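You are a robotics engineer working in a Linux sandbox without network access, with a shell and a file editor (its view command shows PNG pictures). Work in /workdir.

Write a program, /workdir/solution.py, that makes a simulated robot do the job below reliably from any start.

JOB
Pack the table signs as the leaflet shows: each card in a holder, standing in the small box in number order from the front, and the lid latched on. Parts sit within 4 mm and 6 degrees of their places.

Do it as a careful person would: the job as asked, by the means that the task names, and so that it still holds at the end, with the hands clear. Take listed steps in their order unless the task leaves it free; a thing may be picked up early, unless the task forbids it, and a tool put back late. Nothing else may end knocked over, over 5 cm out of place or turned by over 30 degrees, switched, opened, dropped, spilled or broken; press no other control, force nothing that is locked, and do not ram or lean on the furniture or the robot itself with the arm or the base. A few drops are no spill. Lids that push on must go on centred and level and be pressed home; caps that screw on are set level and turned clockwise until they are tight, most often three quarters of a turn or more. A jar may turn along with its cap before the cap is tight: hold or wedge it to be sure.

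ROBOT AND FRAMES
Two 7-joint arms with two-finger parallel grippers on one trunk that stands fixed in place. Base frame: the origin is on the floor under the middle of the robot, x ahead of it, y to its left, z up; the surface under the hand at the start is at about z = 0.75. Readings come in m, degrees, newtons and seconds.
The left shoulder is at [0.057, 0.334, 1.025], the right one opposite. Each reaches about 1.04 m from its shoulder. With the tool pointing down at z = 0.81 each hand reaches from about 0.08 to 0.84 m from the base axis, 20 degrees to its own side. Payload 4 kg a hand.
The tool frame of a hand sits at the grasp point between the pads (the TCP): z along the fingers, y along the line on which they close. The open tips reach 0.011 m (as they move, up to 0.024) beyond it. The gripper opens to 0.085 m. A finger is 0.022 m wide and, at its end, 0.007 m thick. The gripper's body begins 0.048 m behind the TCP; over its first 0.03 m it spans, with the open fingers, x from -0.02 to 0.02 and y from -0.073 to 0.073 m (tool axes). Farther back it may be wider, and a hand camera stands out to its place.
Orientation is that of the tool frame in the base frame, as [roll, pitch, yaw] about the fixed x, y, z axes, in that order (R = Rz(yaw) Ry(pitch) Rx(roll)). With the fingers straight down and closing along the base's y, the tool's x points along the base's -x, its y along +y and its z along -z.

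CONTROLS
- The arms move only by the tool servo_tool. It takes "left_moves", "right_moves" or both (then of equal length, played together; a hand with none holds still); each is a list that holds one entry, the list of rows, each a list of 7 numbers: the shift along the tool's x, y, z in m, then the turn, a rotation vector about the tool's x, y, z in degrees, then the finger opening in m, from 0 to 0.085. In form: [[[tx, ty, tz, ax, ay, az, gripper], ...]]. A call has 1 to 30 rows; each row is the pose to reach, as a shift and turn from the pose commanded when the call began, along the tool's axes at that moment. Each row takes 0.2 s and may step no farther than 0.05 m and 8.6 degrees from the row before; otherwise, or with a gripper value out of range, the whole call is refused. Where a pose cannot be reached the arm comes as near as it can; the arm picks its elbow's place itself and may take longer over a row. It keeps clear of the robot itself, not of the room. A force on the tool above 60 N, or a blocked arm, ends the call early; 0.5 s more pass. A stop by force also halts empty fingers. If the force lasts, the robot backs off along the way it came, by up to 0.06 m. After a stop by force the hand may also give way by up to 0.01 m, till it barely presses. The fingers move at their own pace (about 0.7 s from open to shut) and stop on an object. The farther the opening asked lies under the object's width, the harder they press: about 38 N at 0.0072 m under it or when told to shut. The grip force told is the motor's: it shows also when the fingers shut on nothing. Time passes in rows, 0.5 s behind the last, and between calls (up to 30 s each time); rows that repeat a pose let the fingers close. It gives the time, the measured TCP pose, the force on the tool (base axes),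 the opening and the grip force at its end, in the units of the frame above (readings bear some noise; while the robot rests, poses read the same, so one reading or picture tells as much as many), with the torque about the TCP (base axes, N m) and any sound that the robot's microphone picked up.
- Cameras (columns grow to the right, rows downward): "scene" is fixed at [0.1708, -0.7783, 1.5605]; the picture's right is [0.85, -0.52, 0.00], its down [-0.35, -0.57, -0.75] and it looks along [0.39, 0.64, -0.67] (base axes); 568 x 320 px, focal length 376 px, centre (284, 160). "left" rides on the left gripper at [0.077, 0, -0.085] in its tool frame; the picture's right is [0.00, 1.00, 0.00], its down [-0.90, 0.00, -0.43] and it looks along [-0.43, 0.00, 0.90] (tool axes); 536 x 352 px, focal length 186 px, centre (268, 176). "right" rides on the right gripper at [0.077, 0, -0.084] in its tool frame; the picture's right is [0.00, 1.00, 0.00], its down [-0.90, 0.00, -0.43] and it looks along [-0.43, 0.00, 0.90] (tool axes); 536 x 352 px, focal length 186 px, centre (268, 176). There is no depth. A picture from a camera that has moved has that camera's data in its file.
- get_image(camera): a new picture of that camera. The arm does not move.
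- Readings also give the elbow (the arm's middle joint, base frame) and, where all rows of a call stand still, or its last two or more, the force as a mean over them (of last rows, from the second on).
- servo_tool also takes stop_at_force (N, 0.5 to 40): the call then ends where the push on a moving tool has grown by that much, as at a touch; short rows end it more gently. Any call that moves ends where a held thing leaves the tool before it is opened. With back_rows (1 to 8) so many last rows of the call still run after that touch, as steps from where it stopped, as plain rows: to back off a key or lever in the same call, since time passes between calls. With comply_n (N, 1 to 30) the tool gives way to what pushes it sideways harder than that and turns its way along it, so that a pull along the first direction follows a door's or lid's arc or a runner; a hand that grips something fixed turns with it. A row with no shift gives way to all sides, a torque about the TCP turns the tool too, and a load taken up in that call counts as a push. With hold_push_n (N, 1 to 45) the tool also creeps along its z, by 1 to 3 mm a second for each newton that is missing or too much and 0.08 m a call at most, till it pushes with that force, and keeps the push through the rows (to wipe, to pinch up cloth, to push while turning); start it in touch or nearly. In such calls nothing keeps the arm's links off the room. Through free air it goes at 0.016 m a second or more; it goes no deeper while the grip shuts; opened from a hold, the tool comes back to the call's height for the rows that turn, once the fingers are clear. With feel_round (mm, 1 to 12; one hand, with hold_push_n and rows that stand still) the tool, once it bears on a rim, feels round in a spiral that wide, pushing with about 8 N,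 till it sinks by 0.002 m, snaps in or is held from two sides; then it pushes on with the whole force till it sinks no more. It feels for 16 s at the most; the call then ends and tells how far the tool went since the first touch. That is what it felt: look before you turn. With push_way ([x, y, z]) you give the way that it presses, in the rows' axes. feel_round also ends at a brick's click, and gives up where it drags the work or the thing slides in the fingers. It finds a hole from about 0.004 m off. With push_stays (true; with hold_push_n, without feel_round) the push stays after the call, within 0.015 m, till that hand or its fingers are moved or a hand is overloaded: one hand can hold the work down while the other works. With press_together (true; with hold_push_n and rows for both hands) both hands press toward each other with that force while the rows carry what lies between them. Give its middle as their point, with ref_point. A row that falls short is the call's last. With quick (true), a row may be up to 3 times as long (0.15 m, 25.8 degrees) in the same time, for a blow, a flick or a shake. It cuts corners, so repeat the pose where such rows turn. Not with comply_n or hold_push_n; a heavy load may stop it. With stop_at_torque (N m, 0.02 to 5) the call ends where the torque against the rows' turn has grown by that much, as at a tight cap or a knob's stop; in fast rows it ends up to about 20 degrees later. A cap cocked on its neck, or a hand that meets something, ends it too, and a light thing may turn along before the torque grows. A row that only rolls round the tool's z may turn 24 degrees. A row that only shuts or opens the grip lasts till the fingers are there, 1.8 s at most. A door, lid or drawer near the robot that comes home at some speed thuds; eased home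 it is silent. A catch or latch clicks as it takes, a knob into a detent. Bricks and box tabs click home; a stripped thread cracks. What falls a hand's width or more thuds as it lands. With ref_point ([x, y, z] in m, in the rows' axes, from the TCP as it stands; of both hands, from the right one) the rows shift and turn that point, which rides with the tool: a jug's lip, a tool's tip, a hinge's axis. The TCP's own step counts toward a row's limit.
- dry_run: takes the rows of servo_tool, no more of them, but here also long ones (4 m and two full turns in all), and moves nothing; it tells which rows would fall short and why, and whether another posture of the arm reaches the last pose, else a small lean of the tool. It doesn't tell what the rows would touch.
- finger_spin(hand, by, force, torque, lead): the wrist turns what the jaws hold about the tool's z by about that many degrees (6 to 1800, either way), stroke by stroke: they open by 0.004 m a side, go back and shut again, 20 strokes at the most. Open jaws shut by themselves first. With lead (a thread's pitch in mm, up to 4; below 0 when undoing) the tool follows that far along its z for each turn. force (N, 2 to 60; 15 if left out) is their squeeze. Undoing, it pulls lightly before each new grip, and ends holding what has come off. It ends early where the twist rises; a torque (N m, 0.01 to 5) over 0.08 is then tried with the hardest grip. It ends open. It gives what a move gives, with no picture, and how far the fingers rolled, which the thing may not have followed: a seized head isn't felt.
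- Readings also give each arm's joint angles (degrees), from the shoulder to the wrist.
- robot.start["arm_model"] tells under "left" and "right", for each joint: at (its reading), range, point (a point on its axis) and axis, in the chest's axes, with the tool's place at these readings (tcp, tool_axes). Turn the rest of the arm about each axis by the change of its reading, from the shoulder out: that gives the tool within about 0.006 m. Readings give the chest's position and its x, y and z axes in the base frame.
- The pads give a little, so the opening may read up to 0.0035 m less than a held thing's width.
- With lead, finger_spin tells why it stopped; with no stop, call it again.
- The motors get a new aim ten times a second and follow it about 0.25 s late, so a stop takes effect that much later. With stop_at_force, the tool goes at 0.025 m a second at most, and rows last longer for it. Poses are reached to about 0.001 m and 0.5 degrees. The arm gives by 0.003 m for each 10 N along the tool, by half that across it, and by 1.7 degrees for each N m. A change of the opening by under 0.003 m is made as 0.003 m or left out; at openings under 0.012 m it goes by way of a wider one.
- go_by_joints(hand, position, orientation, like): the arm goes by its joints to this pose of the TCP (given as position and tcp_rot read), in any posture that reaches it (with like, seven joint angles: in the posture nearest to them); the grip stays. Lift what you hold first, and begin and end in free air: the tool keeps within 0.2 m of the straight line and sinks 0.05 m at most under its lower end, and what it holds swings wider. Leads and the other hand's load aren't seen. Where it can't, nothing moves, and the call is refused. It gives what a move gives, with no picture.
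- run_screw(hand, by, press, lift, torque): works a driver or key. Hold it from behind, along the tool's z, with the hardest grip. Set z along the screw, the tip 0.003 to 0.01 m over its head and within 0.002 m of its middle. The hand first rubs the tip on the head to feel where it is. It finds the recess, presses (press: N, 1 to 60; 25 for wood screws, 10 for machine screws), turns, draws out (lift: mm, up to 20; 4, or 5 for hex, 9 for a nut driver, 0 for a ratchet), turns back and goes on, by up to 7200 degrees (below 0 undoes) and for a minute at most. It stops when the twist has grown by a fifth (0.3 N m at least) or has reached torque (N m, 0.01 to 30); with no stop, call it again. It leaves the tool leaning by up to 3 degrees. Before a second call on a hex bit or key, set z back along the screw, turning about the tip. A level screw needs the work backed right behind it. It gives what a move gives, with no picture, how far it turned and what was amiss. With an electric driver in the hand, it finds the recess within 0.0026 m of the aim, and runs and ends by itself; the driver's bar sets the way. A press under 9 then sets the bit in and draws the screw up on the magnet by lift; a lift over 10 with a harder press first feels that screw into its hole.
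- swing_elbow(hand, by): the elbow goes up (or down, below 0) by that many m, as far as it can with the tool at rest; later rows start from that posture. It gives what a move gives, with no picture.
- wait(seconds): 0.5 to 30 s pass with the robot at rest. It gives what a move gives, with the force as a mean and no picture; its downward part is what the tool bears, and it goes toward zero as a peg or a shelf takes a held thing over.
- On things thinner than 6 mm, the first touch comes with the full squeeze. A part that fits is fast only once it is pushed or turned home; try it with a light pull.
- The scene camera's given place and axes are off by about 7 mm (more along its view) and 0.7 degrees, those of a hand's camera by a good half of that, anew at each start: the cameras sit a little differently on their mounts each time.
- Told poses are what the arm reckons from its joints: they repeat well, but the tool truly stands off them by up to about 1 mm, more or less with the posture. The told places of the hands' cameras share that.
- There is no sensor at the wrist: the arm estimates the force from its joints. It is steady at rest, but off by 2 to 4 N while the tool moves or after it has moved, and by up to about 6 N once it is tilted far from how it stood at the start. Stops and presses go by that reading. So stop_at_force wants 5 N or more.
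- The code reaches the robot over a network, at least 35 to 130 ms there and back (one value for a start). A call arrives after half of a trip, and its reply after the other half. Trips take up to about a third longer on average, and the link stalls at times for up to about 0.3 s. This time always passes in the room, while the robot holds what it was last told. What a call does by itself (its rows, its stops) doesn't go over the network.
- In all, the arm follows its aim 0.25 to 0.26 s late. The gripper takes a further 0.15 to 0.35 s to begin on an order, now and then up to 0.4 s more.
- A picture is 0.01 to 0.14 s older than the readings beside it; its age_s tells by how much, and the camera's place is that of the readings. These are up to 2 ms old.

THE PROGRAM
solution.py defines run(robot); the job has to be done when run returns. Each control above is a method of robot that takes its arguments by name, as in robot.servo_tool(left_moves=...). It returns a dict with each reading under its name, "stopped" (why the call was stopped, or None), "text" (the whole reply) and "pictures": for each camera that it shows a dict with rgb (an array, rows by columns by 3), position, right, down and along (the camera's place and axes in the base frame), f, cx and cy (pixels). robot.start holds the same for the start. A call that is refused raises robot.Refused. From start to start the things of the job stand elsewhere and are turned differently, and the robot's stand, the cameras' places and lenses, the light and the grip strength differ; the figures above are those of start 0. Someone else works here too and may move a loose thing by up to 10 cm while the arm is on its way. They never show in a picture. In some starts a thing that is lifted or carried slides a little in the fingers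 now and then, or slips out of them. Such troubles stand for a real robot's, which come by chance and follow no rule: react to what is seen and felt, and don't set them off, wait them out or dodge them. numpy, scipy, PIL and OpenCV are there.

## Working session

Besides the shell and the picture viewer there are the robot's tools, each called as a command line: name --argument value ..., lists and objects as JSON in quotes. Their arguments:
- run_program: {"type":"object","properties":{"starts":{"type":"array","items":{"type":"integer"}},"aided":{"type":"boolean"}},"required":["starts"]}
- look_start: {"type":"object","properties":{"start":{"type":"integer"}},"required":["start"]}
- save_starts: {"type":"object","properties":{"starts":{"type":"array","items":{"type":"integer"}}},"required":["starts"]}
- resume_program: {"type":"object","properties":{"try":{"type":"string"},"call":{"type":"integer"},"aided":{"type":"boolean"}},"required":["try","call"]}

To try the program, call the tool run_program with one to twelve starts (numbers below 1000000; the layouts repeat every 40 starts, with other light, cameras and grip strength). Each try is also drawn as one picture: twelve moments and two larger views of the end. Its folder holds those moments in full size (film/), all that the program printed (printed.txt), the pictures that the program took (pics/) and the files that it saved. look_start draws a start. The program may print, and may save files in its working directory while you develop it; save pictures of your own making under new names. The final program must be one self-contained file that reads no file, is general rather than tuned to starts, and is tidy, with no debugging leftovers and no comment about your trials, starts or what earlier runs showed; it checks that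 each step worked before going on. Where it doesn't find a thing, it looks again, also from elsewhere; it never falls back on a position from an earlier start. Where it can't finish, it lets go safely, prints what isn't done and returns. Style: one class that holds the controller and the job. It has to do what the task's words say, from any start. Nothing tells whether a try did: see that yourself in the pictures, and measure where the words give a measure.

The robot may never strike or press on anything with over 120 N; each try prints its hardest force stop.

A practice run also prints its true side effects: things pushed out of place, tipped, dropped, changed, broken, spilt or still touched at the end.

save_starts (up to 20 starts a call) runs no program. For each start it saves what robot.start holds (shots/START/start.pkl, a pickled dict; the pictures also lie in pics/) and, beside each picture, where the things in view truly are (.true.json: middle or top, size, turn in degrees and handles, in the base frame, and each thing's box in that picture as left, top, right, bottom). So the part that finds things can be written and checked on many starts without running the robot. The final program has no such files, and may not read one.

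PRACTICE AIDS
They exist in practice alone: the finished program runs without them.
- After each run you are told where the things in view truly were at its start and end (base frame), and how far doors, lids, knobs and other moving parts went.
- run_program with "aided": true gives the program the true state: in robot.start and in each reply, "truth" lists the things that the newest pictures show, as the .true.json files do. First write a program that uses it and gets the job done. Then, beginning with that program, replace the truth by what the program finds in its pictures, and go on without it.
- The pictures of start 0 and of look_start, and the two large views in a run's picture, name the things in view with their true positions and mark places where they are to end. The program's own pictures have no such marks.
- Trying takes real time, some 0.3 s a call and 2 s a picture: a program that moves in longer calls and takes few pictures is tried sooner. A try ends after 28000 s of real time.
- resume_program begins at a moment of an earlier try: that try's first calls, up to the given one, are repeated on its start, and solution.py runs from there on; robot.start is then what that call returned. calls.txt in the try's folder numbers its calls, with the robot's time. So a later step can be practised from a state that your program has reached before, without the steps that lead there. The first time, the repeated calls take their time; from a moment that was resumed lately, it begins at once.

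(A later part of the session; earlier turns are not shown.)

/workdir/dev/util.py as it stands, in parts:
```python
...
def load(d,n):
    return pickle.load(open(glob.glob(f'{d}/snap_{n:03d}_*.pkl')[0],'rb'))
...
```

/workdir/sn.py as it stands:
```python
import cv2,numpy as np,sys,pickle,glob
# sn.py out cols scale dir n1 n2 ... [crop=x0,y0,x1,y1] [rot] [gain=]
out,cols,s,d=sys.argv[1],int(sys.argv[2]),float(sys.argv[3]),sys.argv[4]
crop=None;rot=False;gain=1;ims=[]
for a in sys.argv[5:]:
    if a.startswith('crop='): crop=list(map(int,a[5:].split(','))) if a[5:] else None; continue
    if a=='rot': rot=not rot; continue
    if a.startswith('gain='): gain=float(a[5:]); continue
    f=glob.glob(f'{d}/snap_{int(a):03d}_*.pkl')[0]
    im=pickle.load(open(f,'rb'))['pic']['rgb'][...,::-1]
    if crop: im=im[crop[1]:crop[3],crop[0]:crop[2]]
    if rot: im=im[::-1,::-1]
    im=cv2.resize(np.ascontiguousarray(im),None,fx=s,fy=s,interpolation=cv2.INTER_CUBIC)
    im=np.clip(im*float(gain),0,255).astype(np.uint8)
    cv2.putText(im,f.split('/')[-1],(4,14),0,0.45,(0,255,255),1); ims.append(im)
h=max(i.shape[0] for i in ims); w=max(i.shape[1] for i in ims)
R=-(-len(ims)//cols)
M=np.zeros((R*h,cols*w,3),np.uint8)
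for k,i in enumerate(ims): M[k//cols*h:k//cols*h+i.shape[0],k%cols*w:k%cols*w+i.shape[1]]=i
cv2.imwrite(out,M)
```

View /workdir/start0/pics/000_scene.png

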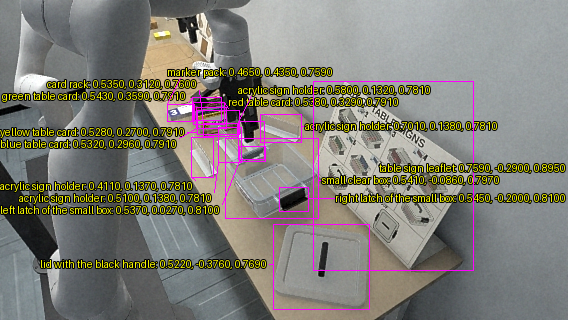

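```bash
cd /workdir; cat lay.py; python3 lay.py 0 1 | cut -c1-260; python3 - <<'E'
import pickle
d=pickle.load(open('shots/0/start.pkl','rb'))
print(d.keys()); print(d['arm_model']); print(d['text'][:3000])
E
cat dev/e3.py; ls runs/006_start12 runs/005_start0
```

```text
import json,pickle,sys,os
for s in sorted(map(int,os.listdir('shots'))):
    T={}
    for c in ('scene','right','left'):
        for t in json.load(open(f'shots/{s}/pics/000_{c}.true.json'))['things']:
            T[(t['name'],tuple(t['centre']))]=t
    d=pickle.load(open(f'shots/{s}/start.pkl','rb'))
    print('---',s,d['left_position'],d['left_tcp_rot'],d['right_position'],d['right_tcp_rot'],d['chest position'], [round(d['pictures'][c]['f'],1) for c in ('scene','left','right')], d['pictures']['scene']['position'])
    if len(sys.argv)>1 and str(s) not in sys.argv[1:]: continue
    for k in sorted(T):
        t=T[k]
        print('   ',t['name'][:28].ljust(28),t['centre'],t.get('size',''),t.get('yaw',t.get('now')),t.get('tilt',''),t.get('foot_top_z',''))
--- 0 [0.4904, 0.3171, 1.0982] [180.0, 0.1, -179.9] [0.44, -0.1354, 1.0531] [179.9, -0.1, -179.9] [-0.0001, -0.0002, 1.025] [376.2, 186.2, 186.2] [ 0.1708 -0.7783  1.5605]
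    acrylic sign holder          [0.411, 0.137, 0.781] [0.148, 0.036, 0.062] -90.0 0 [0.75, 0.812]
    acrylic sign holder          [0.51, 0.138, 0.781] [0.148, 0.036, 0.062] -88.0 0 [0.75, 0.812]
    acrylic sign holder          [0.58, 0.132, 0.781] [0.148, 0.036, 0.062] -93.0 0 [0.75, 0.812]
    acrylic sign holder          [0.701, 0.138, 0.781] [0.148, 0.036, 0.062] -62.0 0 [0.75, 0.812]
    blue table card              [0.532, 0.296, 0.791] [0.14, 0.002, 0.07] -10.0 3 [0.756, 0.826]
    card rack                    [0.535, 0.312, 0.76] [0.122, 0.114, 0.02] -10.0 0 [0.75, 0.77]
    green table card             [0.543, 0.359, 0.791] [0.14, 0.002, 0.07] -10.0 3 [0.756, 0.826]
    left latch of the small box  [0.537, 0.027, 0.81]  158.0  
    lid with the black handle    [0.522, -0.376, 0.769] [0.206, 0.218, 0.038] 48.0 0 [0.75, 0.788]
    marker pack                  [0.465, 0.435, 0.759] [0.135, 0.05, 0.019] -3.0 0 [0.75, 0.769]
    red table card               [0.538, 0.329, 0.791] [0.14, 0.002, 0.07] -10.0 3 [0.756, 0.826]
    red timer                    [0.615, 0.435, 0.759] [0.056, 0.056, 0.018] -95.0 0 [0.75, 0.768]
    right latch of the small box [0.545, -0.2, 0.81]  158.0  
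    small clear box              [0.541, -0.086, 0.797] [0.222, 0.208, 0.095] -88.0 0 [0.75, 0.845]
    table sign leaflet           [0.759, -0.29, 0.895] [0.42, 0.136, 0.29] -90.0 0 [0.75, 1.04]
    yellow table card            [0.528, 0.27, 0.791] [0.14, 0.002, 0.07] -10.0 3 [0.756, 0.826]
--- 1 [0.4299, 0.1638, 1.0775] [180.0, 0.0, -180.0] [0.3944, -0.2361, 1.1332] [180.0, 0.0, -180.0] [-0.0001, 0.0001, 1.0247] [439.6, 186.2, 186.2] [ 0.2243 -0.8598  1.9699]
    acrylic sign holder          [0.552, 0.058, 0.781] [0.148, 0.036, 0.062] -83.0 0 [0.75, 0.812]
    acrylic sign holder          [0.623, 0.065, 0.781] [0.148, 0.036, 0.062] -93.0 0 [0.75, 0.812]
    acrylic sign holder          [0.698, 0.048, 0.781] [0.148, 0.036, 0.062] -97.0 0 [0.75, 0.812]
    acrylic sign holder          [0.846, -0.012, 0.781] [0.148, 0.036, 0.062] -95.0 0 [0.75, 0.812]
    blue table card              [0.626, 0.206, 0.791] [0.14, 0.002, 0.07] 7.0 3 [0.756, 0.826]
    card rack                    [0.623, 0.223, 0.76] [0.122, 0.114, 0.02] 7.0 0 [0.75, 0.77]
    green table card             [0.617, 0.27, 0.791] [0.14, 0.002, 0.07] 7.0 3 [0.756, 0.826]
    left latch of the small box  [0.683, -0.057, 0.81]  158.0  
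    lid with the black handle    [0.662, -0.463, 0.769] [0.206, 0.218, 0.038] 3.0 0 [0.75, 0.788]
    marker pack                  [0.615, 0.335, 0.759] [0.135, 0.05, 0.019] -3.0 0 [0.75, 0.769]
    red table card               [0.621, 0.24, 0.791] [0.14, 0.002, 0.07] 7.0 3 [0.756, 0.826]
    right latch of the small box [0.667, -0.284, 0.81]  158.0  
    small clear box              [0.675, -0.17, 0.797] [0.222, 0.208, 0.095] -94.0 0 [0.75, 0.845]
    yellow table card            [0.629, 0.18, 0.791] [0.14, 0.002, 0.07] 7.0 3 [0.756, 0.826]
--- 2 [0.4724, 0.2691, 1.0432] [180.0, 0.0, -180.0] [0.4463, -0.1098, 1.0935] [179.9, 0.1, -179.9] [0.0001, 0.0, 1.0247] [439.6, 186.2, 186.2] [ 0.0428 -1.1346  1.6674]
--- 3 [0.4833, 0.2485, 1.0765] [180.0, 0.0, 180.0] [0.4197, -0.1888, 1.1231] [-180.0, 0.2, -180.0] [-0.0001, -0.0001, 1.0248] [439.6, 186.2, 186.2] [ 0.1394 -1.1065  1.6976]
--- 4 [0.4436, 0.1217, 1.0494] [-180.0, 0.0, 180.0] [0.4202, -0.1858, 1.0903] [179.8, -0.1, -179.6] [-0.0001, 0.0002, 1.0248] [439.6, 186.2, 186.2] [-0.1602 -1.4468  1.9036]
--- 5 [0.4451, 0.312, 1.0807] [-179.9, 0.1, -179.9] [0.4456, -0.1128, 1.0965] [180.0, 0.0, -180.0] [-0.0001, 0.0001, 1.0247] [335.1, 186.2, 186.2] [0.2656 0.1572 1.8493]
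--- 6 [0.4238, 0.6325, 1.0466] [-180.0, 0.0, -180.0] [0.4119, -0.2046, 1.107] [-180.0, 0.1, -180.0] [-0.0001, -0.0001, 1.0246] [433.7, 186.2, 186.2] [ 0.2834 -0.7266  1.7055]
--- 7 [0.4329, 0.1566, 1.0924] [180.0, 0.0, -180.0] [0.4197, -0.1881, 1.0711] [179.9, 0.0, 180.0] [-0.0001, 0.0002, 1.0248] [439.6, 186.2, 186.2] [ 0.207  -1.2505  1.5988]
--- 8 [0.4487, 0.1044, 1.0382] [180.0, 0.0, -179.9] [0.495, -0.2239, 1.0357] [180.0, -0.1, -179.9] [-0.0001, 0.0, 1.0248] [439.6, 186.2, 186.2] [ 0.1875 -1.1738  1.6555]
--- 9 [0.4414, 0.1295, 1.123] [180.0, 0.0, 180.0] [0.3922, -0.2391, 1.1276] [180.0, -0.1, 179.9] [0.0002, 0.0, 1.0248] [439.6, 186.2, 186.2] [ 0.1383 -1.0228  1.8772]
--- 10 [0.4392, 0.1365, 1.1084] [180.0, 0.0, -180.0] [0.4093, -0.2096, 1.1319] [179.9, 0.1, 180.0] [0.0001, -0.0002, 1.0248] [429.7, 186.2, 186.2] [ 0.2627 -0.8647  1.4992]
--- 11 [0.458, 0.2925, 1.0728] [-180.0, 0.0, -180.0] [0.3662, -0.0852, 1.1366] [-180.0, 0.0, -180.0] [-0.0001, 0.0002, 1.0247] [374.6, 186.2, 186.2] [ 0.4248 -0.6645  1.6975]
--- 12 [0.3873, 0.2485, 1.1244] [179.9, -0.1, -180.0] [0.4327, -0.1549, 1.1024] [180.0, 0.0, -179.9] [-0.0, 0.0001, 1.0249] [392.5, 186.2, 186.2] [ 0.3676 -0.7401  1.5824]
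--- 13 [0.4351, 0.6204, 1.043] [180.0, 0.0, 180.0] [0.4924, -0.2302, 1.0597] [179.9, 0.0, -180.0] [0.0001, 0.0002, 1.0249] [439.6, 186.2, 186.2] [-0.0635 -1.3282  2.0662]
--- 14 [0.5002, 0.2105, 1.0607] [-180.0, 0.0, 179.9] [0.425, -0.1755, 1.1326] [180.0, 0.0, 179.9] [0.0001, 0.0, 1.0248] [381.4, 186.2, 186.2] [ 0.3859 -0.7761  1.5771]
--- 15 [0.4158, 0.1968, 1.1126] [180.0, 0.0, -179.9] [0.4445, -0.1173, 1.0949] [-180.0, 0.0, 180.0] [-0.0001, 0.0001, 1.025] [439.6, 186.2, 186.2] [-0.0467 -1.3116  1.9275]
--- 16 [0.4508, 0.0904, 1.0572] [180.0, 0.0, 180.0] [0.4115, -0.2056, 1.0802] [-180.0, 0.1, -180.0] [-0.0001, -0.0, 1.0248] [402.0, 186.2, 186.2] [ 0.4151 -0.9753  1.4868]
--- 17 [0.3094, 0.5739, 1.0505] [-180.0, 0.0, 180.0] [0.4288, -0.1651, 1.1107] [180.0, 0.0, 180.0] [0.0002, 0.0, 1.0247] [404.5, 186.2, 186.2] [ 0.3353 -0.938   1.4679]
--- 18 [0.4709, 0.272, 1.0418] [-180.0, 0.0, -180.0] [0.4431, -0.1217, 1.0745] [180.0, 0.0, 180.0] [-0.0, -0.0001, 1.0245] [435.2, 186.2, 186.2] [ 0.2304 -0.8196  1.4743]
--- 19 [0.4717, 0.3293, 1.1002] [179.9, 0.1, 179.9] [0.4472, -0.1072, 1.1206] [180.0, 0.0, 180.0] [0.0, 0.0, 1.0248] [369.6, 186.2, 186.2] [ 0.4995 -0.747   1.4934]
--- 20 [0.4219, 0.6363, 1.0396] [180.0, 0.0, 180.0] [0.4915, -0.2305, 1.0466] [-180.0, 0.1, -179.9] [0.0001, -0.0, 1.0247] [425.7, 186.2, 186.2] [ 0.2747 -0.817   1.6618]
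--- 21 [0.4265, 0.6305, 1.0478] [-180.0, -0.1, 179.9] [0.407, -0.214, 1.0995] [180.0, 0.1, 180.0] [0.0001, -0.0001, 1.0249] [439.1, 186.2, 186.2] [ 0.2284 -0.8418  1.563 ]
--- 22 [0.4506, 0.598, 1.0484] [179.9, 0.0, 179.9] [0.3918, -0.241, 1.1255] [180.0, 0.1, 179.8] [0.0001, 0.0001, 1.0251] [439.6, 186.2, 186.2] [-0.0951 -1.1594  2.2892]
--- 23 [0.4278, 0.3361, 1.1129] [-180.0, 0.1, 180.0] [0.4537, -0.0739, 1.0989] [180.0, 0.1, 180.0] [-0.0, 0.0002, 1.0247] [439.6, 186.2, 186.2] [ 0.1892 -0.7394  1.4315]
--- 24 [0.4341, 0.1519, 1.1337] [180.0, 0.0, 180.0] [0.3963, -0.2336, 1.1162] [180.0, 0.1, 180.0] [0.0, -0.0001, 1.0247] [413.5, 186.2, 186.2] [ 0.4303 -0.7976  1.7008]
--- 25 [0.4922, 0.2301, 1.0268] [180.0, 0.0, 180.0] [0.4904, -0.2338, 1.0528] [-180.0, 0.0, 179.9] [-0.0001, -0.0001, 1.0248] [439.6, 186.2, 186.2] [ 0.2    -0.7508  1.6086]
--- 26 [0.4204, 0.1862, 1.1211] [-180.0, 0.0, 179.9] [0.409, -0.209, 1.0867] [-180.0, 0.2, -180.0] [-0.0001, 0.0001, 1.0246] [396.9, 186.2, 186.2] [ 0.3528 -0.9587  1.456 ]
--- 27 [0.4263, 0.1722, 1.1322] [180.0, 0.0, -180.0] [0.4207, -0.1846, 1.1141] [179.9, 0.1, -179.9] [0.0002, 0.0, 1.0247] [402.5, 186.2, 186.2] [ 0.3055 -0.8977  1.5495]
--- 28 [0.4315, 0.1579, 1.0772] [179.9, -0.1, 179.9] [0.4953, -0.2226, 1.0592] [179.9, 0.0, 179.8] [0.0002, -0.0001, 1.0249] [439.6, 186.2, 186.2] [ 0.0971 -1.4018  1.9234]
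--- 29 [0.4706, 0.2718, 1.0756] [180.0, 0.0, 179.9] [0.5088, -0.1909, 1.0321] [180.0, 0.0, -180.0] [-0.0001, -0.0, 1.0246] [439.6, 186.2, 186.2] [-0.1596  1.2657  1.8248]
--- 30 [0.4527, 0.0797, 1.092] [180.0, 0.0, -180.0] [0.4758, -0.2629, 1.041] [-180.0, 0.0, 180.0] [-0.0002, 0.0, 1.0246] [439.6, 186.2, 186.2] [-0.0196 -0.8611  1.4395]
--- 31 [0.3902, 0.2428, 1.1356] [180.0, 0.0, 180.0] [0.437, -0.142, 1.0639] [-180.0, 0.0, 180.0] [-0.0002, -0.0, 1.0247] [439.6, 186.2, 186.2] [ 0.0151 -1.0004  1.8043]
--- 32 [0.4835, 0.2483, 1.0773] [180.0, 0.0, 180.0] [0.3728, -0.0492, 1.0632] [-179.9, 0.1, 180.0] [0.0001, -0.0001, 1.0247] [439.6, 186.2, 186.2] [ 0.2497 -0.9745  1.7485]
--- 33 [0.4491, 0.0998, 1.1095] [-179.9, 0.0, -179.9] [0.4927, -0.2292, 1.0332] [-180.0, 0.0, 180.0] [0.0001, -0.0, 1.0248] [439.6, 186.2, 186.2] [ 0.1014 -0.873   1.5266]
--- 34 [0.3969, 0.2316, 1.1267] [-179.9, 0.1, 180.0] [0.4467, -0.109, 1.0911] [-180.0, 0.0, -180.0] [-0.0, -0.0001, 1.0249] [439.6, 186.2, 186.2] [ 0.1672 -0.6687  1.6604]
--- 35 [0.4272, 0.1715, 1.0849] [-179.7, 0.1, 179.9] [0.4277, -0.1693, 1.1093] [179.9, 0.1, -180.0] [-0.0001, 0.0, 1.0248] [425.7, 186.2, 186.2] [ 0.1146 -0.8254  1.4645]
--- 36 [0.4898, 0.2353, 1.0436] [-180.0, 0.0, 179.9] [0.4095, -0.2102, 1.1208] [179.9, 0.0, -180.0] [-0.0001, 0.0001, 1.0248] [439.6, 186.2, 186.2] [ 0.0642 -0.8822  1.8586]
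--- 37 [0.3005, 0.5828, 1.0533] [-180.0, 0.0, -180.0] [0.416, -0.1965, 1.1168] [179.9, 0.1, -180.0] [-0.0001, -0.0003, 1.0247] [439.6, 186.2, 186.2] [0.1365 0.6012 1.7362]
--- 38 [0.4359, 0.1459, 1.0553] [-180.0, -0.1, -180.0] [0.4099, -0.2084, 1.0877] [180.0, 0.0, -180.0] [-0.0001, -0.0, 1.0245] [400.2, 186.2, 186.2] [ 0.2705 -0.8943  1.4351]
--- 39 [0.4895, 0.2365, 1.0574] [180.0, 0.0, -180.0] [0.479, -0.2572, 1.0295] [180.0, 0.1, 179.9] [0.0001, 0.0001, 1.025] [439.6, 186.2, 186.2] [ 0.0878 -1.0825  1.7037]
dict_keys(['stopped', 'text', 'time_s', 'left_position', 'left_tcp_rot', 'left_force', 'left_wrist_torque', 'left_finger_gap', 'left_grip_force', 'left_joint angles', 'left_elbow', 'right_position', 'right_tcp_rot', 'right_force', 'right_wrist_torque', 'right_finger_gap', 'right_grip_force', 'right_joint angles', 'right_elbow', 'chest position', 'chest axes', 'pictures', 'arm_model'])
{'left': {'at': [-40.31, 32.88, -76.16, 76.32, 31.98, 94.08, 149.15], 'range': [[-175.0, 175.0], [-126.0, 126.0], [-175.0, 175.0], [2.0, 145.0], [-175.0, 175.0], [-117.0, 117.0], [-175.0, 175.0]], 'point': [[0.06, 0.33, -0.1284], [0.0565, 0.3341, 0.0], [0.1395, 0.4128, 0.1767], [0.2236, 0.4822, 0.3567], [0.3993, 0.3714, 0.3752], [0.49, 0.3172, 0.3829], [0.4902, 0.3171, 0.2154]], 'axis': [[0.0, 0.0, -1.0], [-0.647, 0.7625, 0.0], [0.4139, 0.3512, 0.8398], [0.467, 0.71, -0.5271], [0.8571, -0.5101, 0.0724], [0.5113, 0.8594, 0.0013], [0.0017, 0.0005, -1.0]], 'slides': [False, False, False, False, False, False, False], 'tcp': [0.4904, 0.3172, 0.0734], 'tool_axes': [[-1.0, -0.0016, -0.0017], [-0.0016, 1.0, 0.0005], [0.0017, 0.0005, -1.0]]}, 'right': {'at': [0.31, 20.63, -38.22, 84.59, 12.73, 79.2, 140.94], 'range': [[-175.0, 175.0], [-126.0, 126.0], [-175.0, 175.0], [2.0, 145.0], [-175.0, 175.0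], [-117.0, 117.0], [-175.0, 175.0]], 'point': [[0.06, -0.33, -0.1284], [0.06, -0.3354, 0.0], [0.1342, -0.3413, 0.1969], [0.2046, -0.336, 0.3952], [0.3597, -0.2017, 0.3575], [0.4403, -0.1359, 0.3376], [0.44, -0.1356, 0.1702]], 'axis': [[0.0, 0.0, 1.0], [-0.0055, 1.0, 0.0], [-0.3523, -0.0019, -0.9359], [-0.5833, 0.7825, 0.218], [-0.7618, -0.6201, 0.1874], [-0.631, 0.7757, 0.0015], [0.001, -0.0011, 1.0]], 'slides': [False, False, False, False, False, False, False], 'tcp': [0.4398, -0.1354, 0.0281], 'tool_axes': [[-1.0, -0.0013, 0.001], [-0.0013, 1.0, 0.0011], [-0.001, 0.0011, -1.0]]}}
time_s: 0.0
left_position: [0.4904, 0.3171, 1.0982]
left_tcp_rot: [180.0, 0.1, -179.9]
left_force: [0.0, 0.0, 0.0]
left_wrist_torque: [0.0, 0.0, 0.0]
left_finger_gap: 0.0853
left_grip_force: 0.1
left_joint angles: [-40.3, 32.9, -76.2, 76.3, 32.0, 94.1, 149.2]
left_elbow: [0.2241, 0.4821, 1.3819]
right_position: [0.44, -0.1354, 1.0531]
right_tcp_rot: [179.9, -0.1, -179.9]
right_force: [0.0, 0.0, 0.0]
right_wrist_torque: [0.0, 0.0, 0.0]
right_finger_gap: 0.0853
right_grip_force: 0.1
right_joint angles: [0.3, 20.6, -38.2, 84.6, 12.7, 79.2, 140.9]
right_elbow: [0.205, -0.3359, 1.4201]
chest position: [-0.0001, -0.0002, 1.025]
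chest axes: [[1.0, -0.0002, 0.0], [0.0002, 1.0, 0.0], [0.0, 0.0, 1.0]]
def campose(c,R):
    return np.array(c)-R@np.array([0.077,0,-0.085])
def run(robot):
    b=B(robot)
    box=b.things('small clear')[0]; c=np.array(box['centre']); c[2]=0; yaw=box['yaw']+90; Z=rz(yaw)
    W=lambda x,y,z:c+Z@np.array([x,y,z])
    b.move('right',(0.4,-0.5,1.1),down(0,0))
    b.move('left',(0.45,0.1,1.0),down(0,0))
    for (x,y,z,pit) in [(-0.02,0,0.90,0),(-0.02,0.05,0.90,0),(0.0,-0.05,0.90,0)]:
        b.move('left',W(x,y,z),down(yaw,pit),hold=2); b.snap('left','box')
    b.move('left',W(0,0,0.93),down(yaw+90,-25),hold=2); b.snap('left','box')
    b.move('left',W(0,0,0.87),down(yaw+90,-25),grip=0.03,hold=2); b.snap('left','box')
    b.move('left',W(0,0.03,0.82),down(yaw+90,-25),grip=0.02,hold=2); b.snap('left','box')
    b.move('left',W(0,0.03,0.93),down(yaw+90,-25),grip=0.085,hold=2)
    b.move('left',W(-0.05,0.12,0.95),down(yaw,0),hold=2)
    for (x,y,z,pit) in [(-0.16,0.12,0.93,40),(-0.16,0.115,0.88,50),(-0.15,0.115,0.85,60)]:
        R=down(yaw,pit); b.move('left',campose(W(x,y,z),R),R,grip=0.085,hold=2); b.snap('left','latch')
    b.move('left',W(-0.05,0.12,0.95),down(yaw,0),hold=2)
    b.move('left',W(0.0,0.12,0.87),down(yaw,0),hold=2); b.snap('left','latch')
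    b.move('left',W(0.0,0.12,1.0),down(yaw,0),hold=2)
    b.move('left',(0.45,0.3,1.0),down(0,0))
    for (x,y,z,pit) in [(-0.16,-0.12,0.93,40),(-0.16,-0.125,0.87,50),(-0.16,-0.125,0.836,65)]:
        R=down(yaw,pit); b.move('right',campose(W(x,y,z),R),R,grip=0.085,hold=2); b.snap('right','latch')
    lid=b.things('lid')[0]; c=np.array(lid['centre']); c[2]=0; yaw=(lid['yaw']+45)%90-45; Z=rz(yaw)
    b.move('right',W(-0.05,0,0.95),down(yaw,30))
    b.move('right',W(0,0,0.87),down(yaw,0),hold=2); b.snap('right','lid')
    R=down(yaw,55); b.move('right',campose(W(-0.16,0,0.82),R),R,hold=2); b.snap('right','lid')
    b.move('right',W(0,0,0.87),down(yaw,0),hold=2)
    b.move('right',W(0,0,0.87),down(yaw+90,0),hold=2); b.snap('right','lid')
runs/005_start0:
calls.txt
film
film.png
pics
printed.txt
snap_001_leaf.pkl
snap_002_leaf.pkl
snap_003_cal.pkl
snap_004_cal.pkl
snap_005_cal.pkl
snap_006_cal.pkl
snap_007_cal.pkl
snap_008_cal.pkl
snap_009_cal.pkl
snap_010_cal.pkl
snap_011_cal.pkl
snap_012_cal.pkl
snap_013_cal.pkl
snap_014_cal.pkl
snap_015_cal.pkl
snap_016_fing.pkl
snap_017_fing.pkl
snap_018_fing.pkl
snap_019_fing.pkl
snap_020_fing.pkl
snap_021_fing.pkl
snap_022_hand.pkl
snap_023_hand.pkl
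snap_024_hand.pkl
snap_025_hand.pkl
snap_026_hold.pkl
snap_027_hold.pkl
snap_028_hold.pkl
snap_029_hold.pkl
snap_030_hold.pkl
snap_031_hold.pkl
snap_032_hold.pkl
snap_033_hold.pkl
solution.py

runs/006_start12:
calls.txt
film
film.png
pics
printed.txt
snap_001_box.pkl
snap_002_box.pkl
snap_003_box.pkl
snap_004_box.pkl
snap_005_box.pkl
snap_006_box.pkl
snap_007_latch.pkl
snap_008_latch.pkl
snap_009_latch.pkl
snap_010_latch.pkl
snap_011_latch.pkl
snap_012_latch.pkl
snap_013_latch.pkl
snap_014_lid.pkl
snap_015_lid.pkl
snap_016_lid.pkl
solution.py
```

```bash
cd /workdir; python3 sn.py v/m.png 1 2.2 runs/005_start0 1 2; python3 sn.py v/m2.png 3 1.2 runs/006_start12 1 2 3 4 7 8 9 10 11 13 14 15
```

```text
(no output)
```

View /workdir/v/m.png

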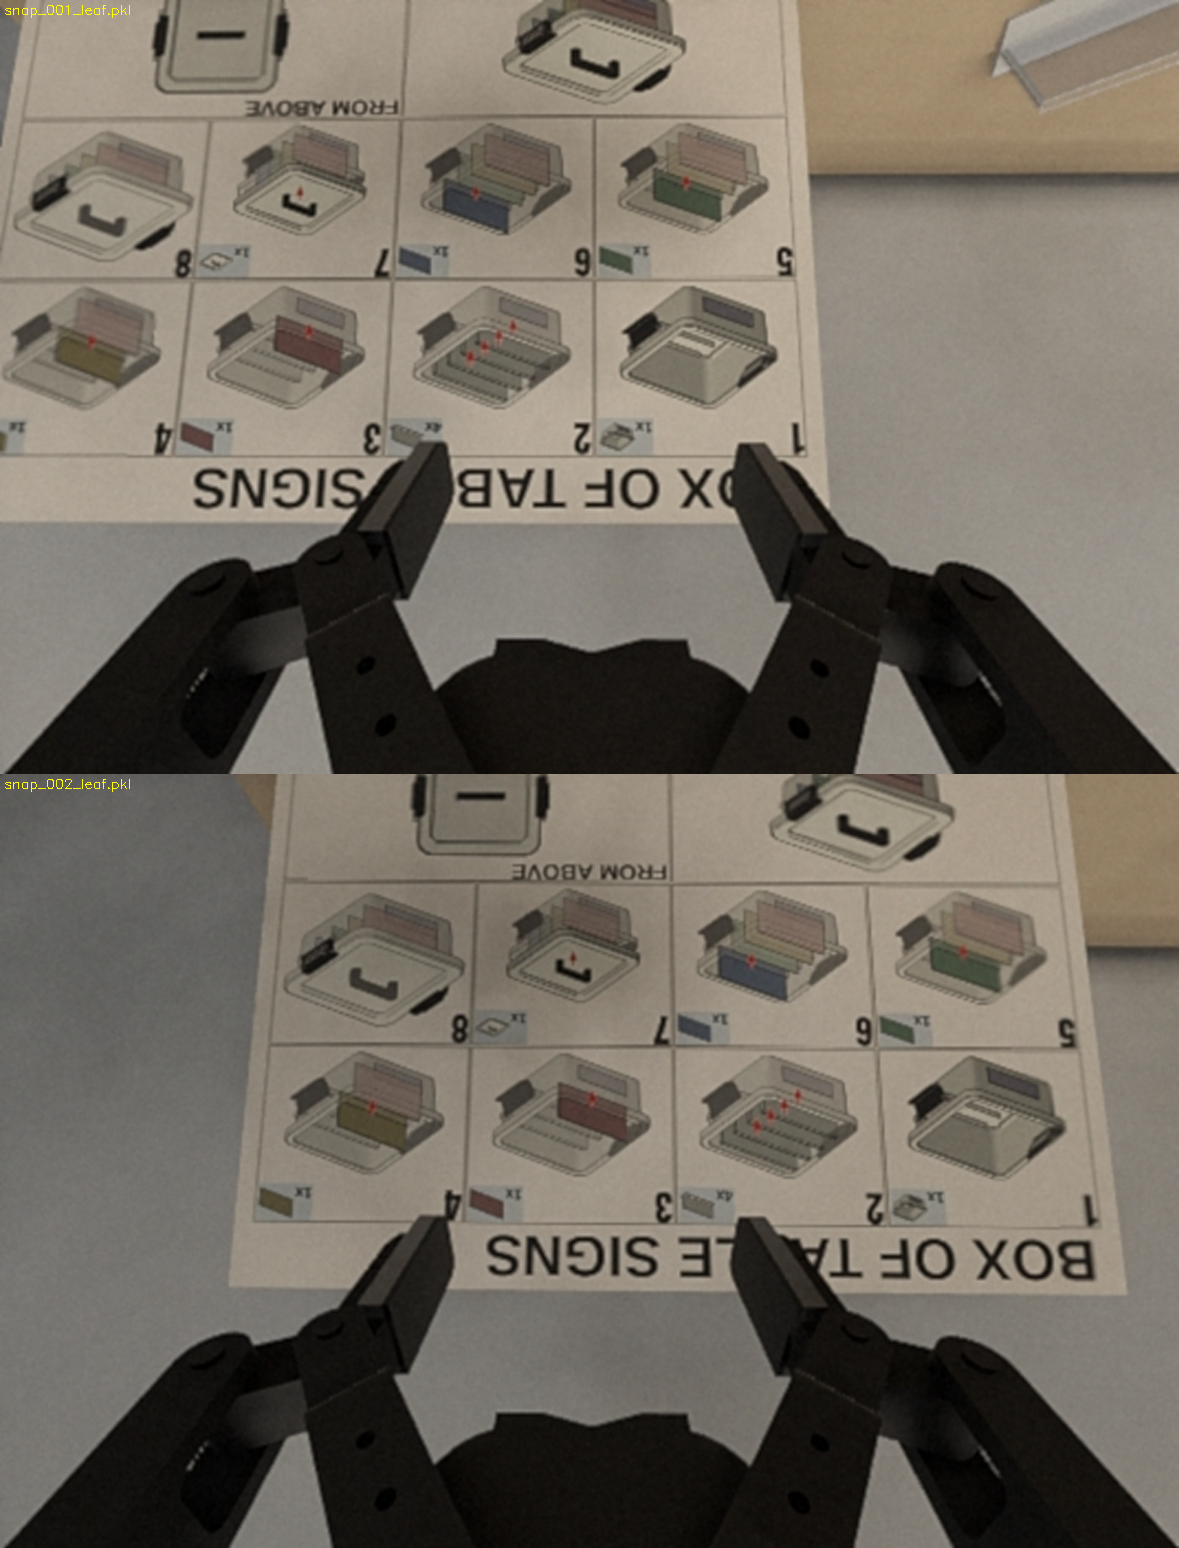

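View /workdir/v/m2.png

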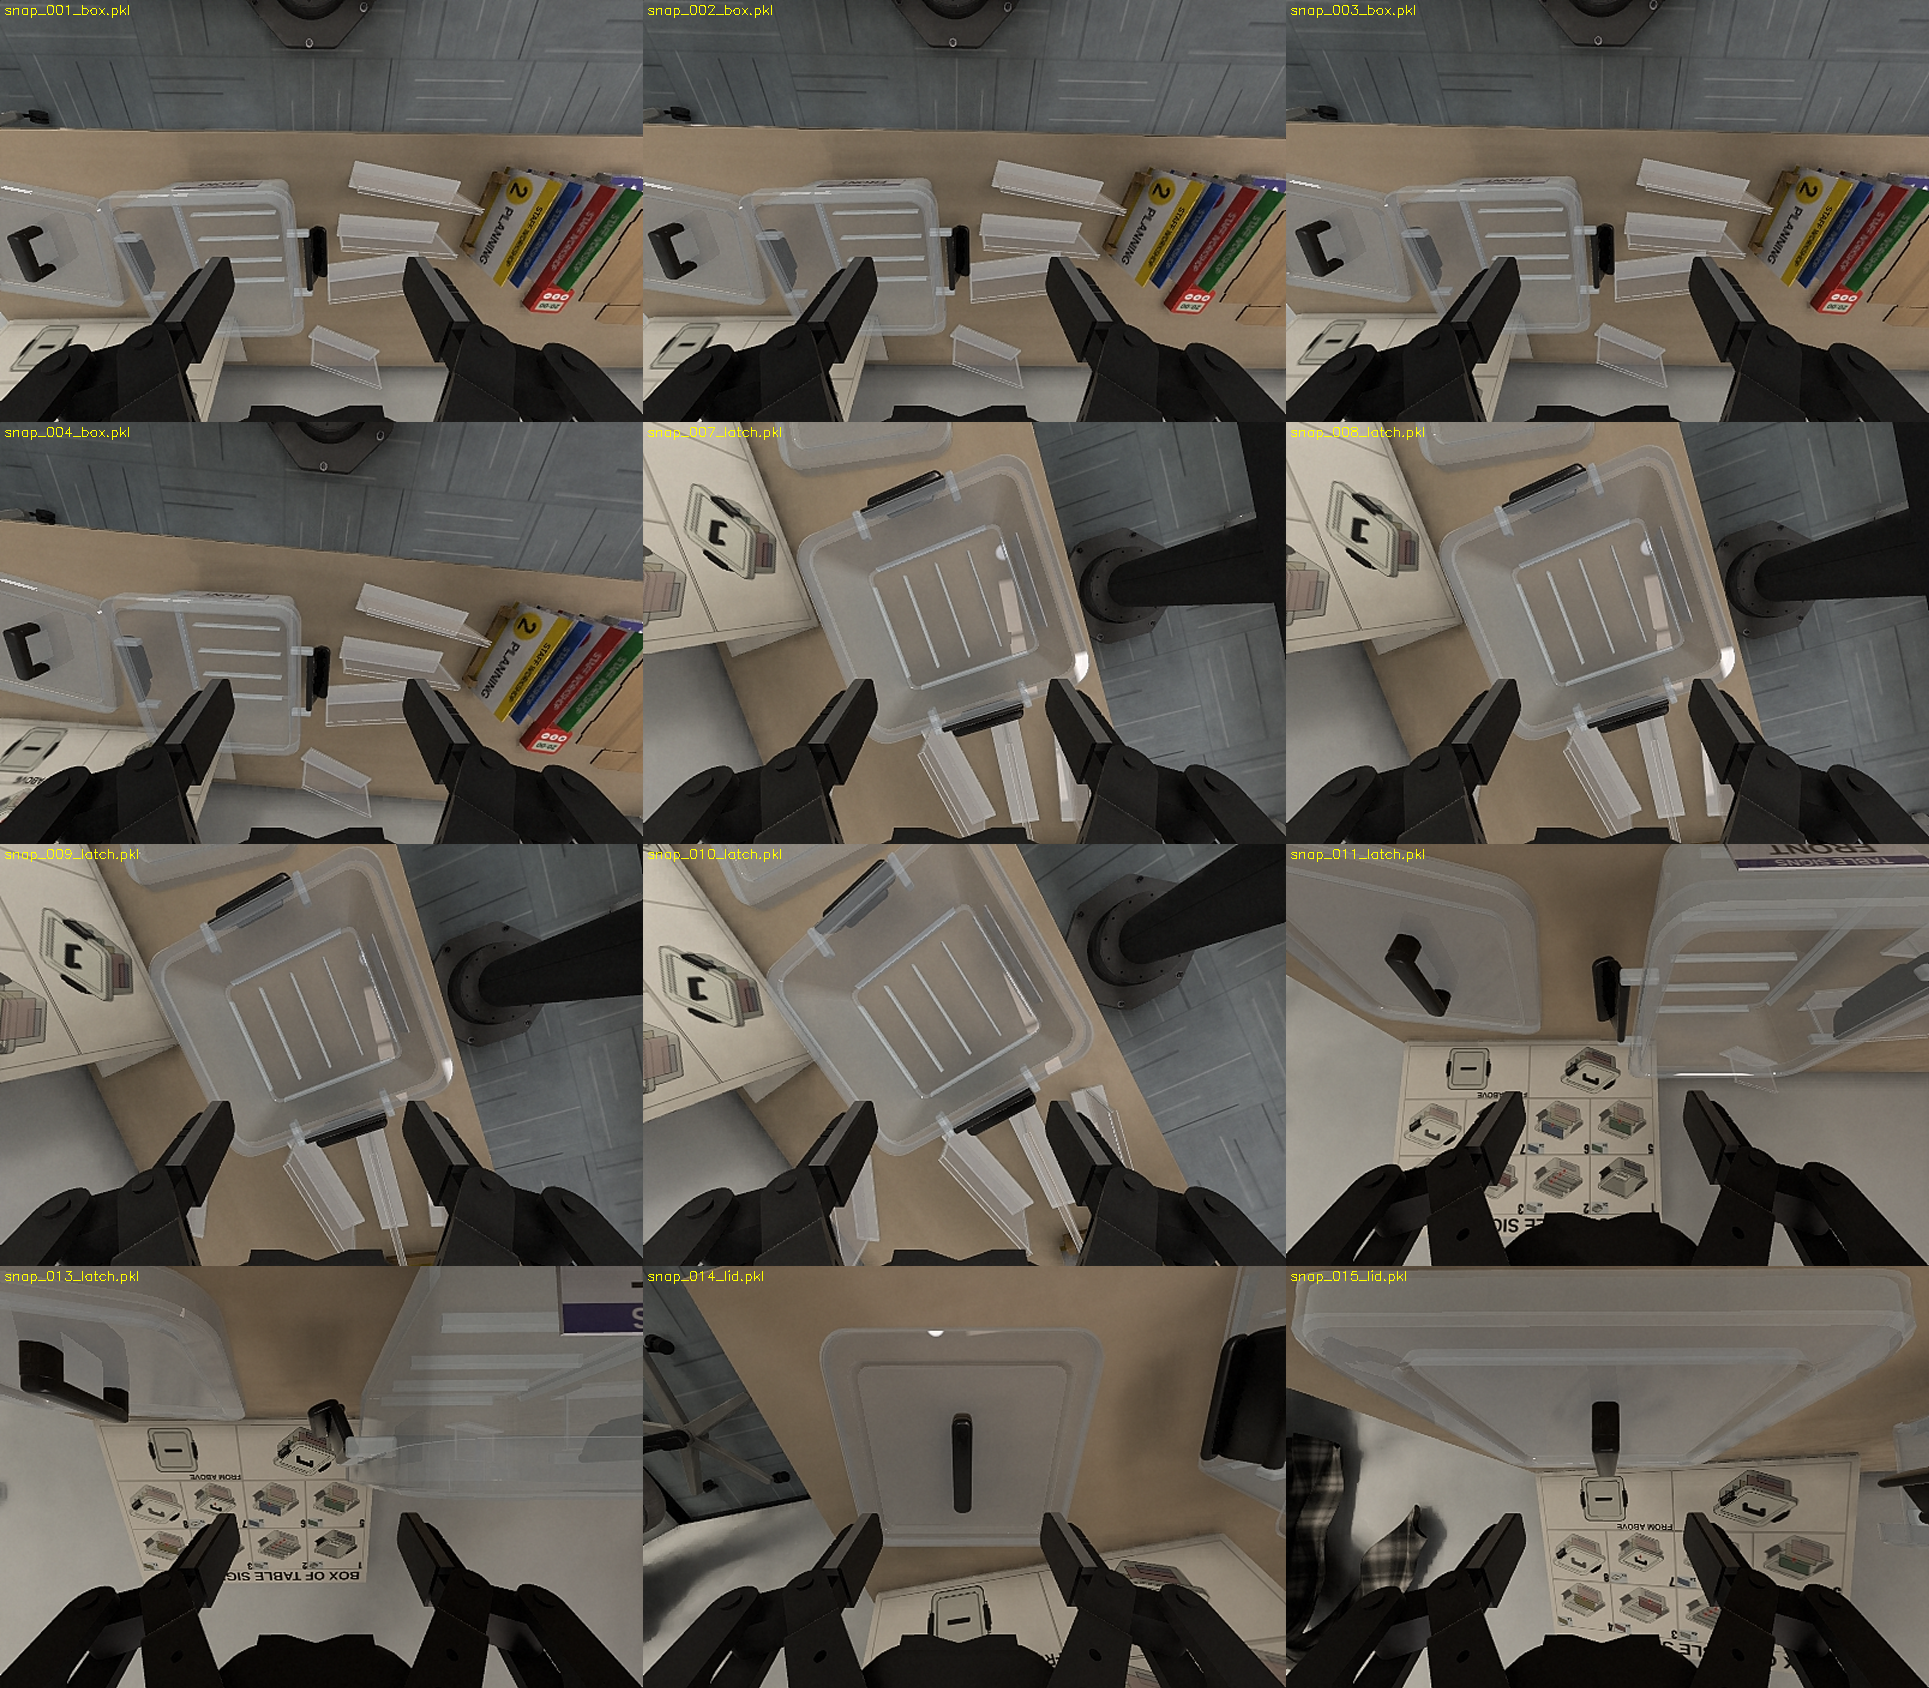

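```bash
cd /workdir; cat > dev/base2.py <<'E'
import numpy as np, cv2, pickle, time
from scipy.spatial.transform import Rotation as Rot
np.set_printoptions(precision=4,suppress=True,linewidth=170)
FLIP=np.diag([1.,-1,-1])
def rz(d): return Rot.from_euler('z',d,degrees=True).as_matrix()
def ry(d): return Rot.from_euler('y',d,degrees=True).as_matrix()
def rx(d): return Rot.from_euler('x',d,degrees=True).as_matrix()
def att(h,lean=0,roll=0): return rz(h)@rx(roll)@ry(-lean)@FLIP
def angles(R):
    h,roll,l=Rot.from_matrix(R@FLIP).as_euler('ZXY',degrees=True); return np.array([h,-l,roll])
SIDE=dict(left=1,right=-1)
def reach(h,p,R): return np.linalg.norm(p-0.3095*R[:,2]-[0.06,0.33*SIDE[h],1.025])
class B:
    def __init__(s,robot):
        s.r=robot; s.state=dict(robot.start); s.n=0; s.truth=robot.start.get('truth')
        s.grip={h:min(0.085,robot.start[h+'_finger_gap']) for h in SIDE}
        for h in SIDE:
            if s.grip[h]<0.012: s.grip[h]=0
    def note(s,rep):
        s.state.update({k:v for k,v in rep.items() if v is not None}); s.truth=rep.get('truth',s.truth); return rep
    def pose(s,h):
        return np.array(s.state[h+'_position'],float),Rot.from_euler('xyz',s.state[h+'_tcp_rot'],degrees=True).as_matrix()
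    def path(s,h,way,step,turn):
        p0,R0=s.pose(h); a0=angles(R0); out=[]
        for p,R in way:
            a=angles(R)
            n=max(1,int(np.ceil(np.linalg.norm(p-p0)/step)),int(np.ceil(np.linalg.norm(a-a0)/turn)))
            out+=[(p0+(p-p0)*k/n,att(*(a0+(a-a0)*k/n))) for k in range(1,n+1)]
            p0,a0=p,a
        return out
    def rows(s,h,poses):
        p0,R0=s.pose(h)
        return [[float(v) for v in (*(R0.T@(p-p0)),*Rot.from_matrix(R0.T@R).as_rotvec(degrees=True),s.grip[h])] for p,R in poses]
    def say(s,h,p,R,tag='mv'):
        q,Q=s.pose(h)
        print(f"{tag} {h} {np.round(q,4)} {np.round(angles(Q),1)} err {np.round((q-p)*1000,1)} {np.degrees(Rot.from_matrix(Q.T@R).magnitude()):.1f} F {s.state[h+'_force']} gap {s.state[h+'_finger_gap']} gf {s.state[h+'_grip_force']} j {np.round(s.state[h+'_joint angles']).astype(int).tolist()} t {s.state['time_s']}")
    def move(s,h,p=None,R=None,grip=None,via=(),step=0.04,turn=7,hold=0,**kw):
        p0,R0=s.pose(h)
        p=p0 if p is None else np.array(p,float); R=R0 if R is None else R
        if grip is not None: s.grip[h]=grip
        poses=s.path(h,[(np.array(a,float),b) for a,b in via]+[(p,R)],step,turn)+[(p,R)]*hold
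        while poses:
            rep=s.note(s.r.servo_tool(**{h+'_moves':[s.rows(h,poses[:30])]},**kw)); poses=poses[30:]
            for l in rep['text'].split('\n'):
                if not l.startswith(('time_s','left_','right_','chest','truth')) and l.strip(): print('   >>',l[:300])
            if rep['stopped']: print('STOP',h,rep['stopped']); break
        s.say(h,p,R); return rep
    def fingers(s,h,g):
        s.grip[h]=g; s.note(s.r.servo_tool(**{h+'_moves':[[[0,0,0,0,0,0,g]]]})); s.say(h,*s.pose(h),'grip')
    def home(s,h):
        p=np.array([0.42,0.42*SIDE[h],1.12]);R=att(0)
        s.note(s.r.go_by_joints(hand=h,position=p.tolist(),orientation=Rot.from_matrix(R).as_euler('xyz',degrees=True).tolist(),like=[-14,5,0,85,0,90,14]))
        s.say(h,p,R,'home')
    def snap(s,cam,name=None):
        rep=s.note(s.r.get_image(camera=cam)); pic=rep['pictures'][cam]
        s.n+=1
        pickle.dump(dict(pic=pic,truth=rep.get('truth'),state={k:v for k,v in s.state.items() if k not in('pictures',)}),open(f'snap_{s.n:03d}_{name or cam}.pkl','wb'))
        return pic
    def things(s,name): return [t for t in s.truth if name in t['name']]
    def show(s,*names):
        for t in s.truth:
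            if any(n in t['name'] for n in names): print('    T',t['name'],t['centre'],t.get('yaw',t.get('now')),t.get('tilt'),t.get('foot_top_z'))
E
cat > dev/e4.py <<'E'
def run(robot):
    b=B(robot); T0=list(b.truth)
    box=b.things('small clear')[0]; c=np.array(box['centre']); c[2]=0; yaw=box['yaw']+90; Z=rz(yaw)
    W=lambda x,y,z:c+Z@np.array([x,y,z])
    hs=sorted(b.things('holder'),key=lambda t:t['centre'][0])
    b.home('left'); b.home('right')
    for t,bay,h,lean,roll in zip(hs,(0.0615,-0.0615,0.0205,-0.0205),('right','right','left','left'),(0,20,25,25),(8,12,0,0)):
        hd=-90*SIDE[h]
        hy=(t['yaw']-hd+90)%180-90+hd
        R=att(hy,lean); P=np.array(t['centre']); P[2]=0.75; Q=rz(hy)
        depth=0.018
        tcp=P+[0,0,0.062-depth]-0.0235*R[:,2]
        b.move(h,tcp+[0,0,0.07],R,grip=0.085,via=[((tcp[0],tcp[1],1.0),R)]); b.snap(h,'pre')
        b.move(h,tcp+[0,0,0.04],R,grip=0.03,hold=2)
        b.move(h,tcp,R,step=0.015); b.fingers(h,0); 
        p,R=b.pose(h); rel_p=R.T@(P-p); rel_R=R.T@Q
        b.move(h,p+[0,0,0.12],R,step=0.025); b.snap(h,'held'); b.show('holder')
        tilt=-roll*np.sign(bay)
        Qg=Z@ry(tilt)@rz(hd); Pg=W(bay,0,0.753+0.018*np.sin(np.radians(roll)))
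        Rg=Qg@rel_R.T; pg=Pg-Rg@rel_p
        b.move(h,pg+[0,0,0.11],Rg,step=0.025); b.snap(h,'over')
        b.move(h,pg+[0,0,0.02],Rg,step=0.02); b.move(h,pg+[0,0,0.02],Rg); b.snap(h,'low')
        b.move(h,pg-[0,0,0.005],Rg,step=0.004,stop_at_force=6); b.snap(h,'down'); b.show('holder','small clear')
        b.fingers(h,0.016); b.snap(h,'open')
        p,R=b.pose(h); b.move(h,p+[0,0,0.08],R,step=0.01); b.snap(h,'done'); b.show('holder','small clear')
        print('want',W(bay,0,0.784),yaw)
        if t is hs[1]: b.move(h,(0.42,-0.42,1.1),att(0))
        else: b.move(h,p+[0,0,0.18],R)
    h='left'
    for col,bay,lean in zip(('red','yellow','green','blue'),(-0.0615,-0.0205,0.0205,0.0615),(0,20,30,30)):
        t=[t for t in T0 if t['name'].startswith(col+' table')][0]
        tl=3 if col in('yellow','red','green') else -3
        Q=rz(t['yaw'])@rx(-tl); P=np.array(t['centre'])
        R=Q@att(0,lean); tcp=P+Q@[0,0,0.035-0.018]-0.024*R[:,2]
        b.move(h,tcp+[0,0,0.07],R,grip=0.085,via=[((tcp[0],tcp[1],1.0),R)]); b.snap(h,'pre')
        b.move(h,tcp+Q[:,2]*0.04,R,grip=0.014,hold=3); b.snap(h,'pre')
        b.move(h,tcp,R,step=0.01); b.fingers(h,0)
        p,R=b.pose(h); rel_p=R.T@(P-p); rel_R=R.T@Q
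        b.move(h,p+Q[:,2]*0.12,R,step=0.02); b.snap(h,'held'); b.show('card')
        b.move(h,W(-0.0,0.03,0.97),att(yaw-90,lean),step=0.03); b.snap(h,'over')
        ht=min(b.things('holder'),key=lambda t:np.linalg.norm(np.array(t['centre'])-W(bay,0,0.784)))
        Qg=rz((ht['yaw'])%180-180); Pg=np.array(ht['centre']); Pg[2]=0.815+0.035
        Rg=Qg@rel_R.T; pg=Pg-Rg@rel_p
        b.move(h,pg+[0,0,0.05],Rg,step=0.025)
        b.move(h,pg+[0,0,0.006],Rg,step=0.02); b.move(h,pg+[0,0,0.006],Rg); b.snap(h,'low')
        b.move(h,pg-[0,0,0.04],Rg,step=0.004,stop_at_force=6); b.snap(h,'down'); b.show(col,'holder')
        b.fingers(h,0.014); b.snap(h,'open'); b.show(col)
        p,R=b.pose(h); b.move(h,p+[0,0,0.08],R,step=0.01); b.snap(h,'done'); b.show(col)
        b.move(h,p+[0,0,0.16],R)
E
cat dev/base2.py dev/e4.py > solution.py
```

```text
(no output)
```

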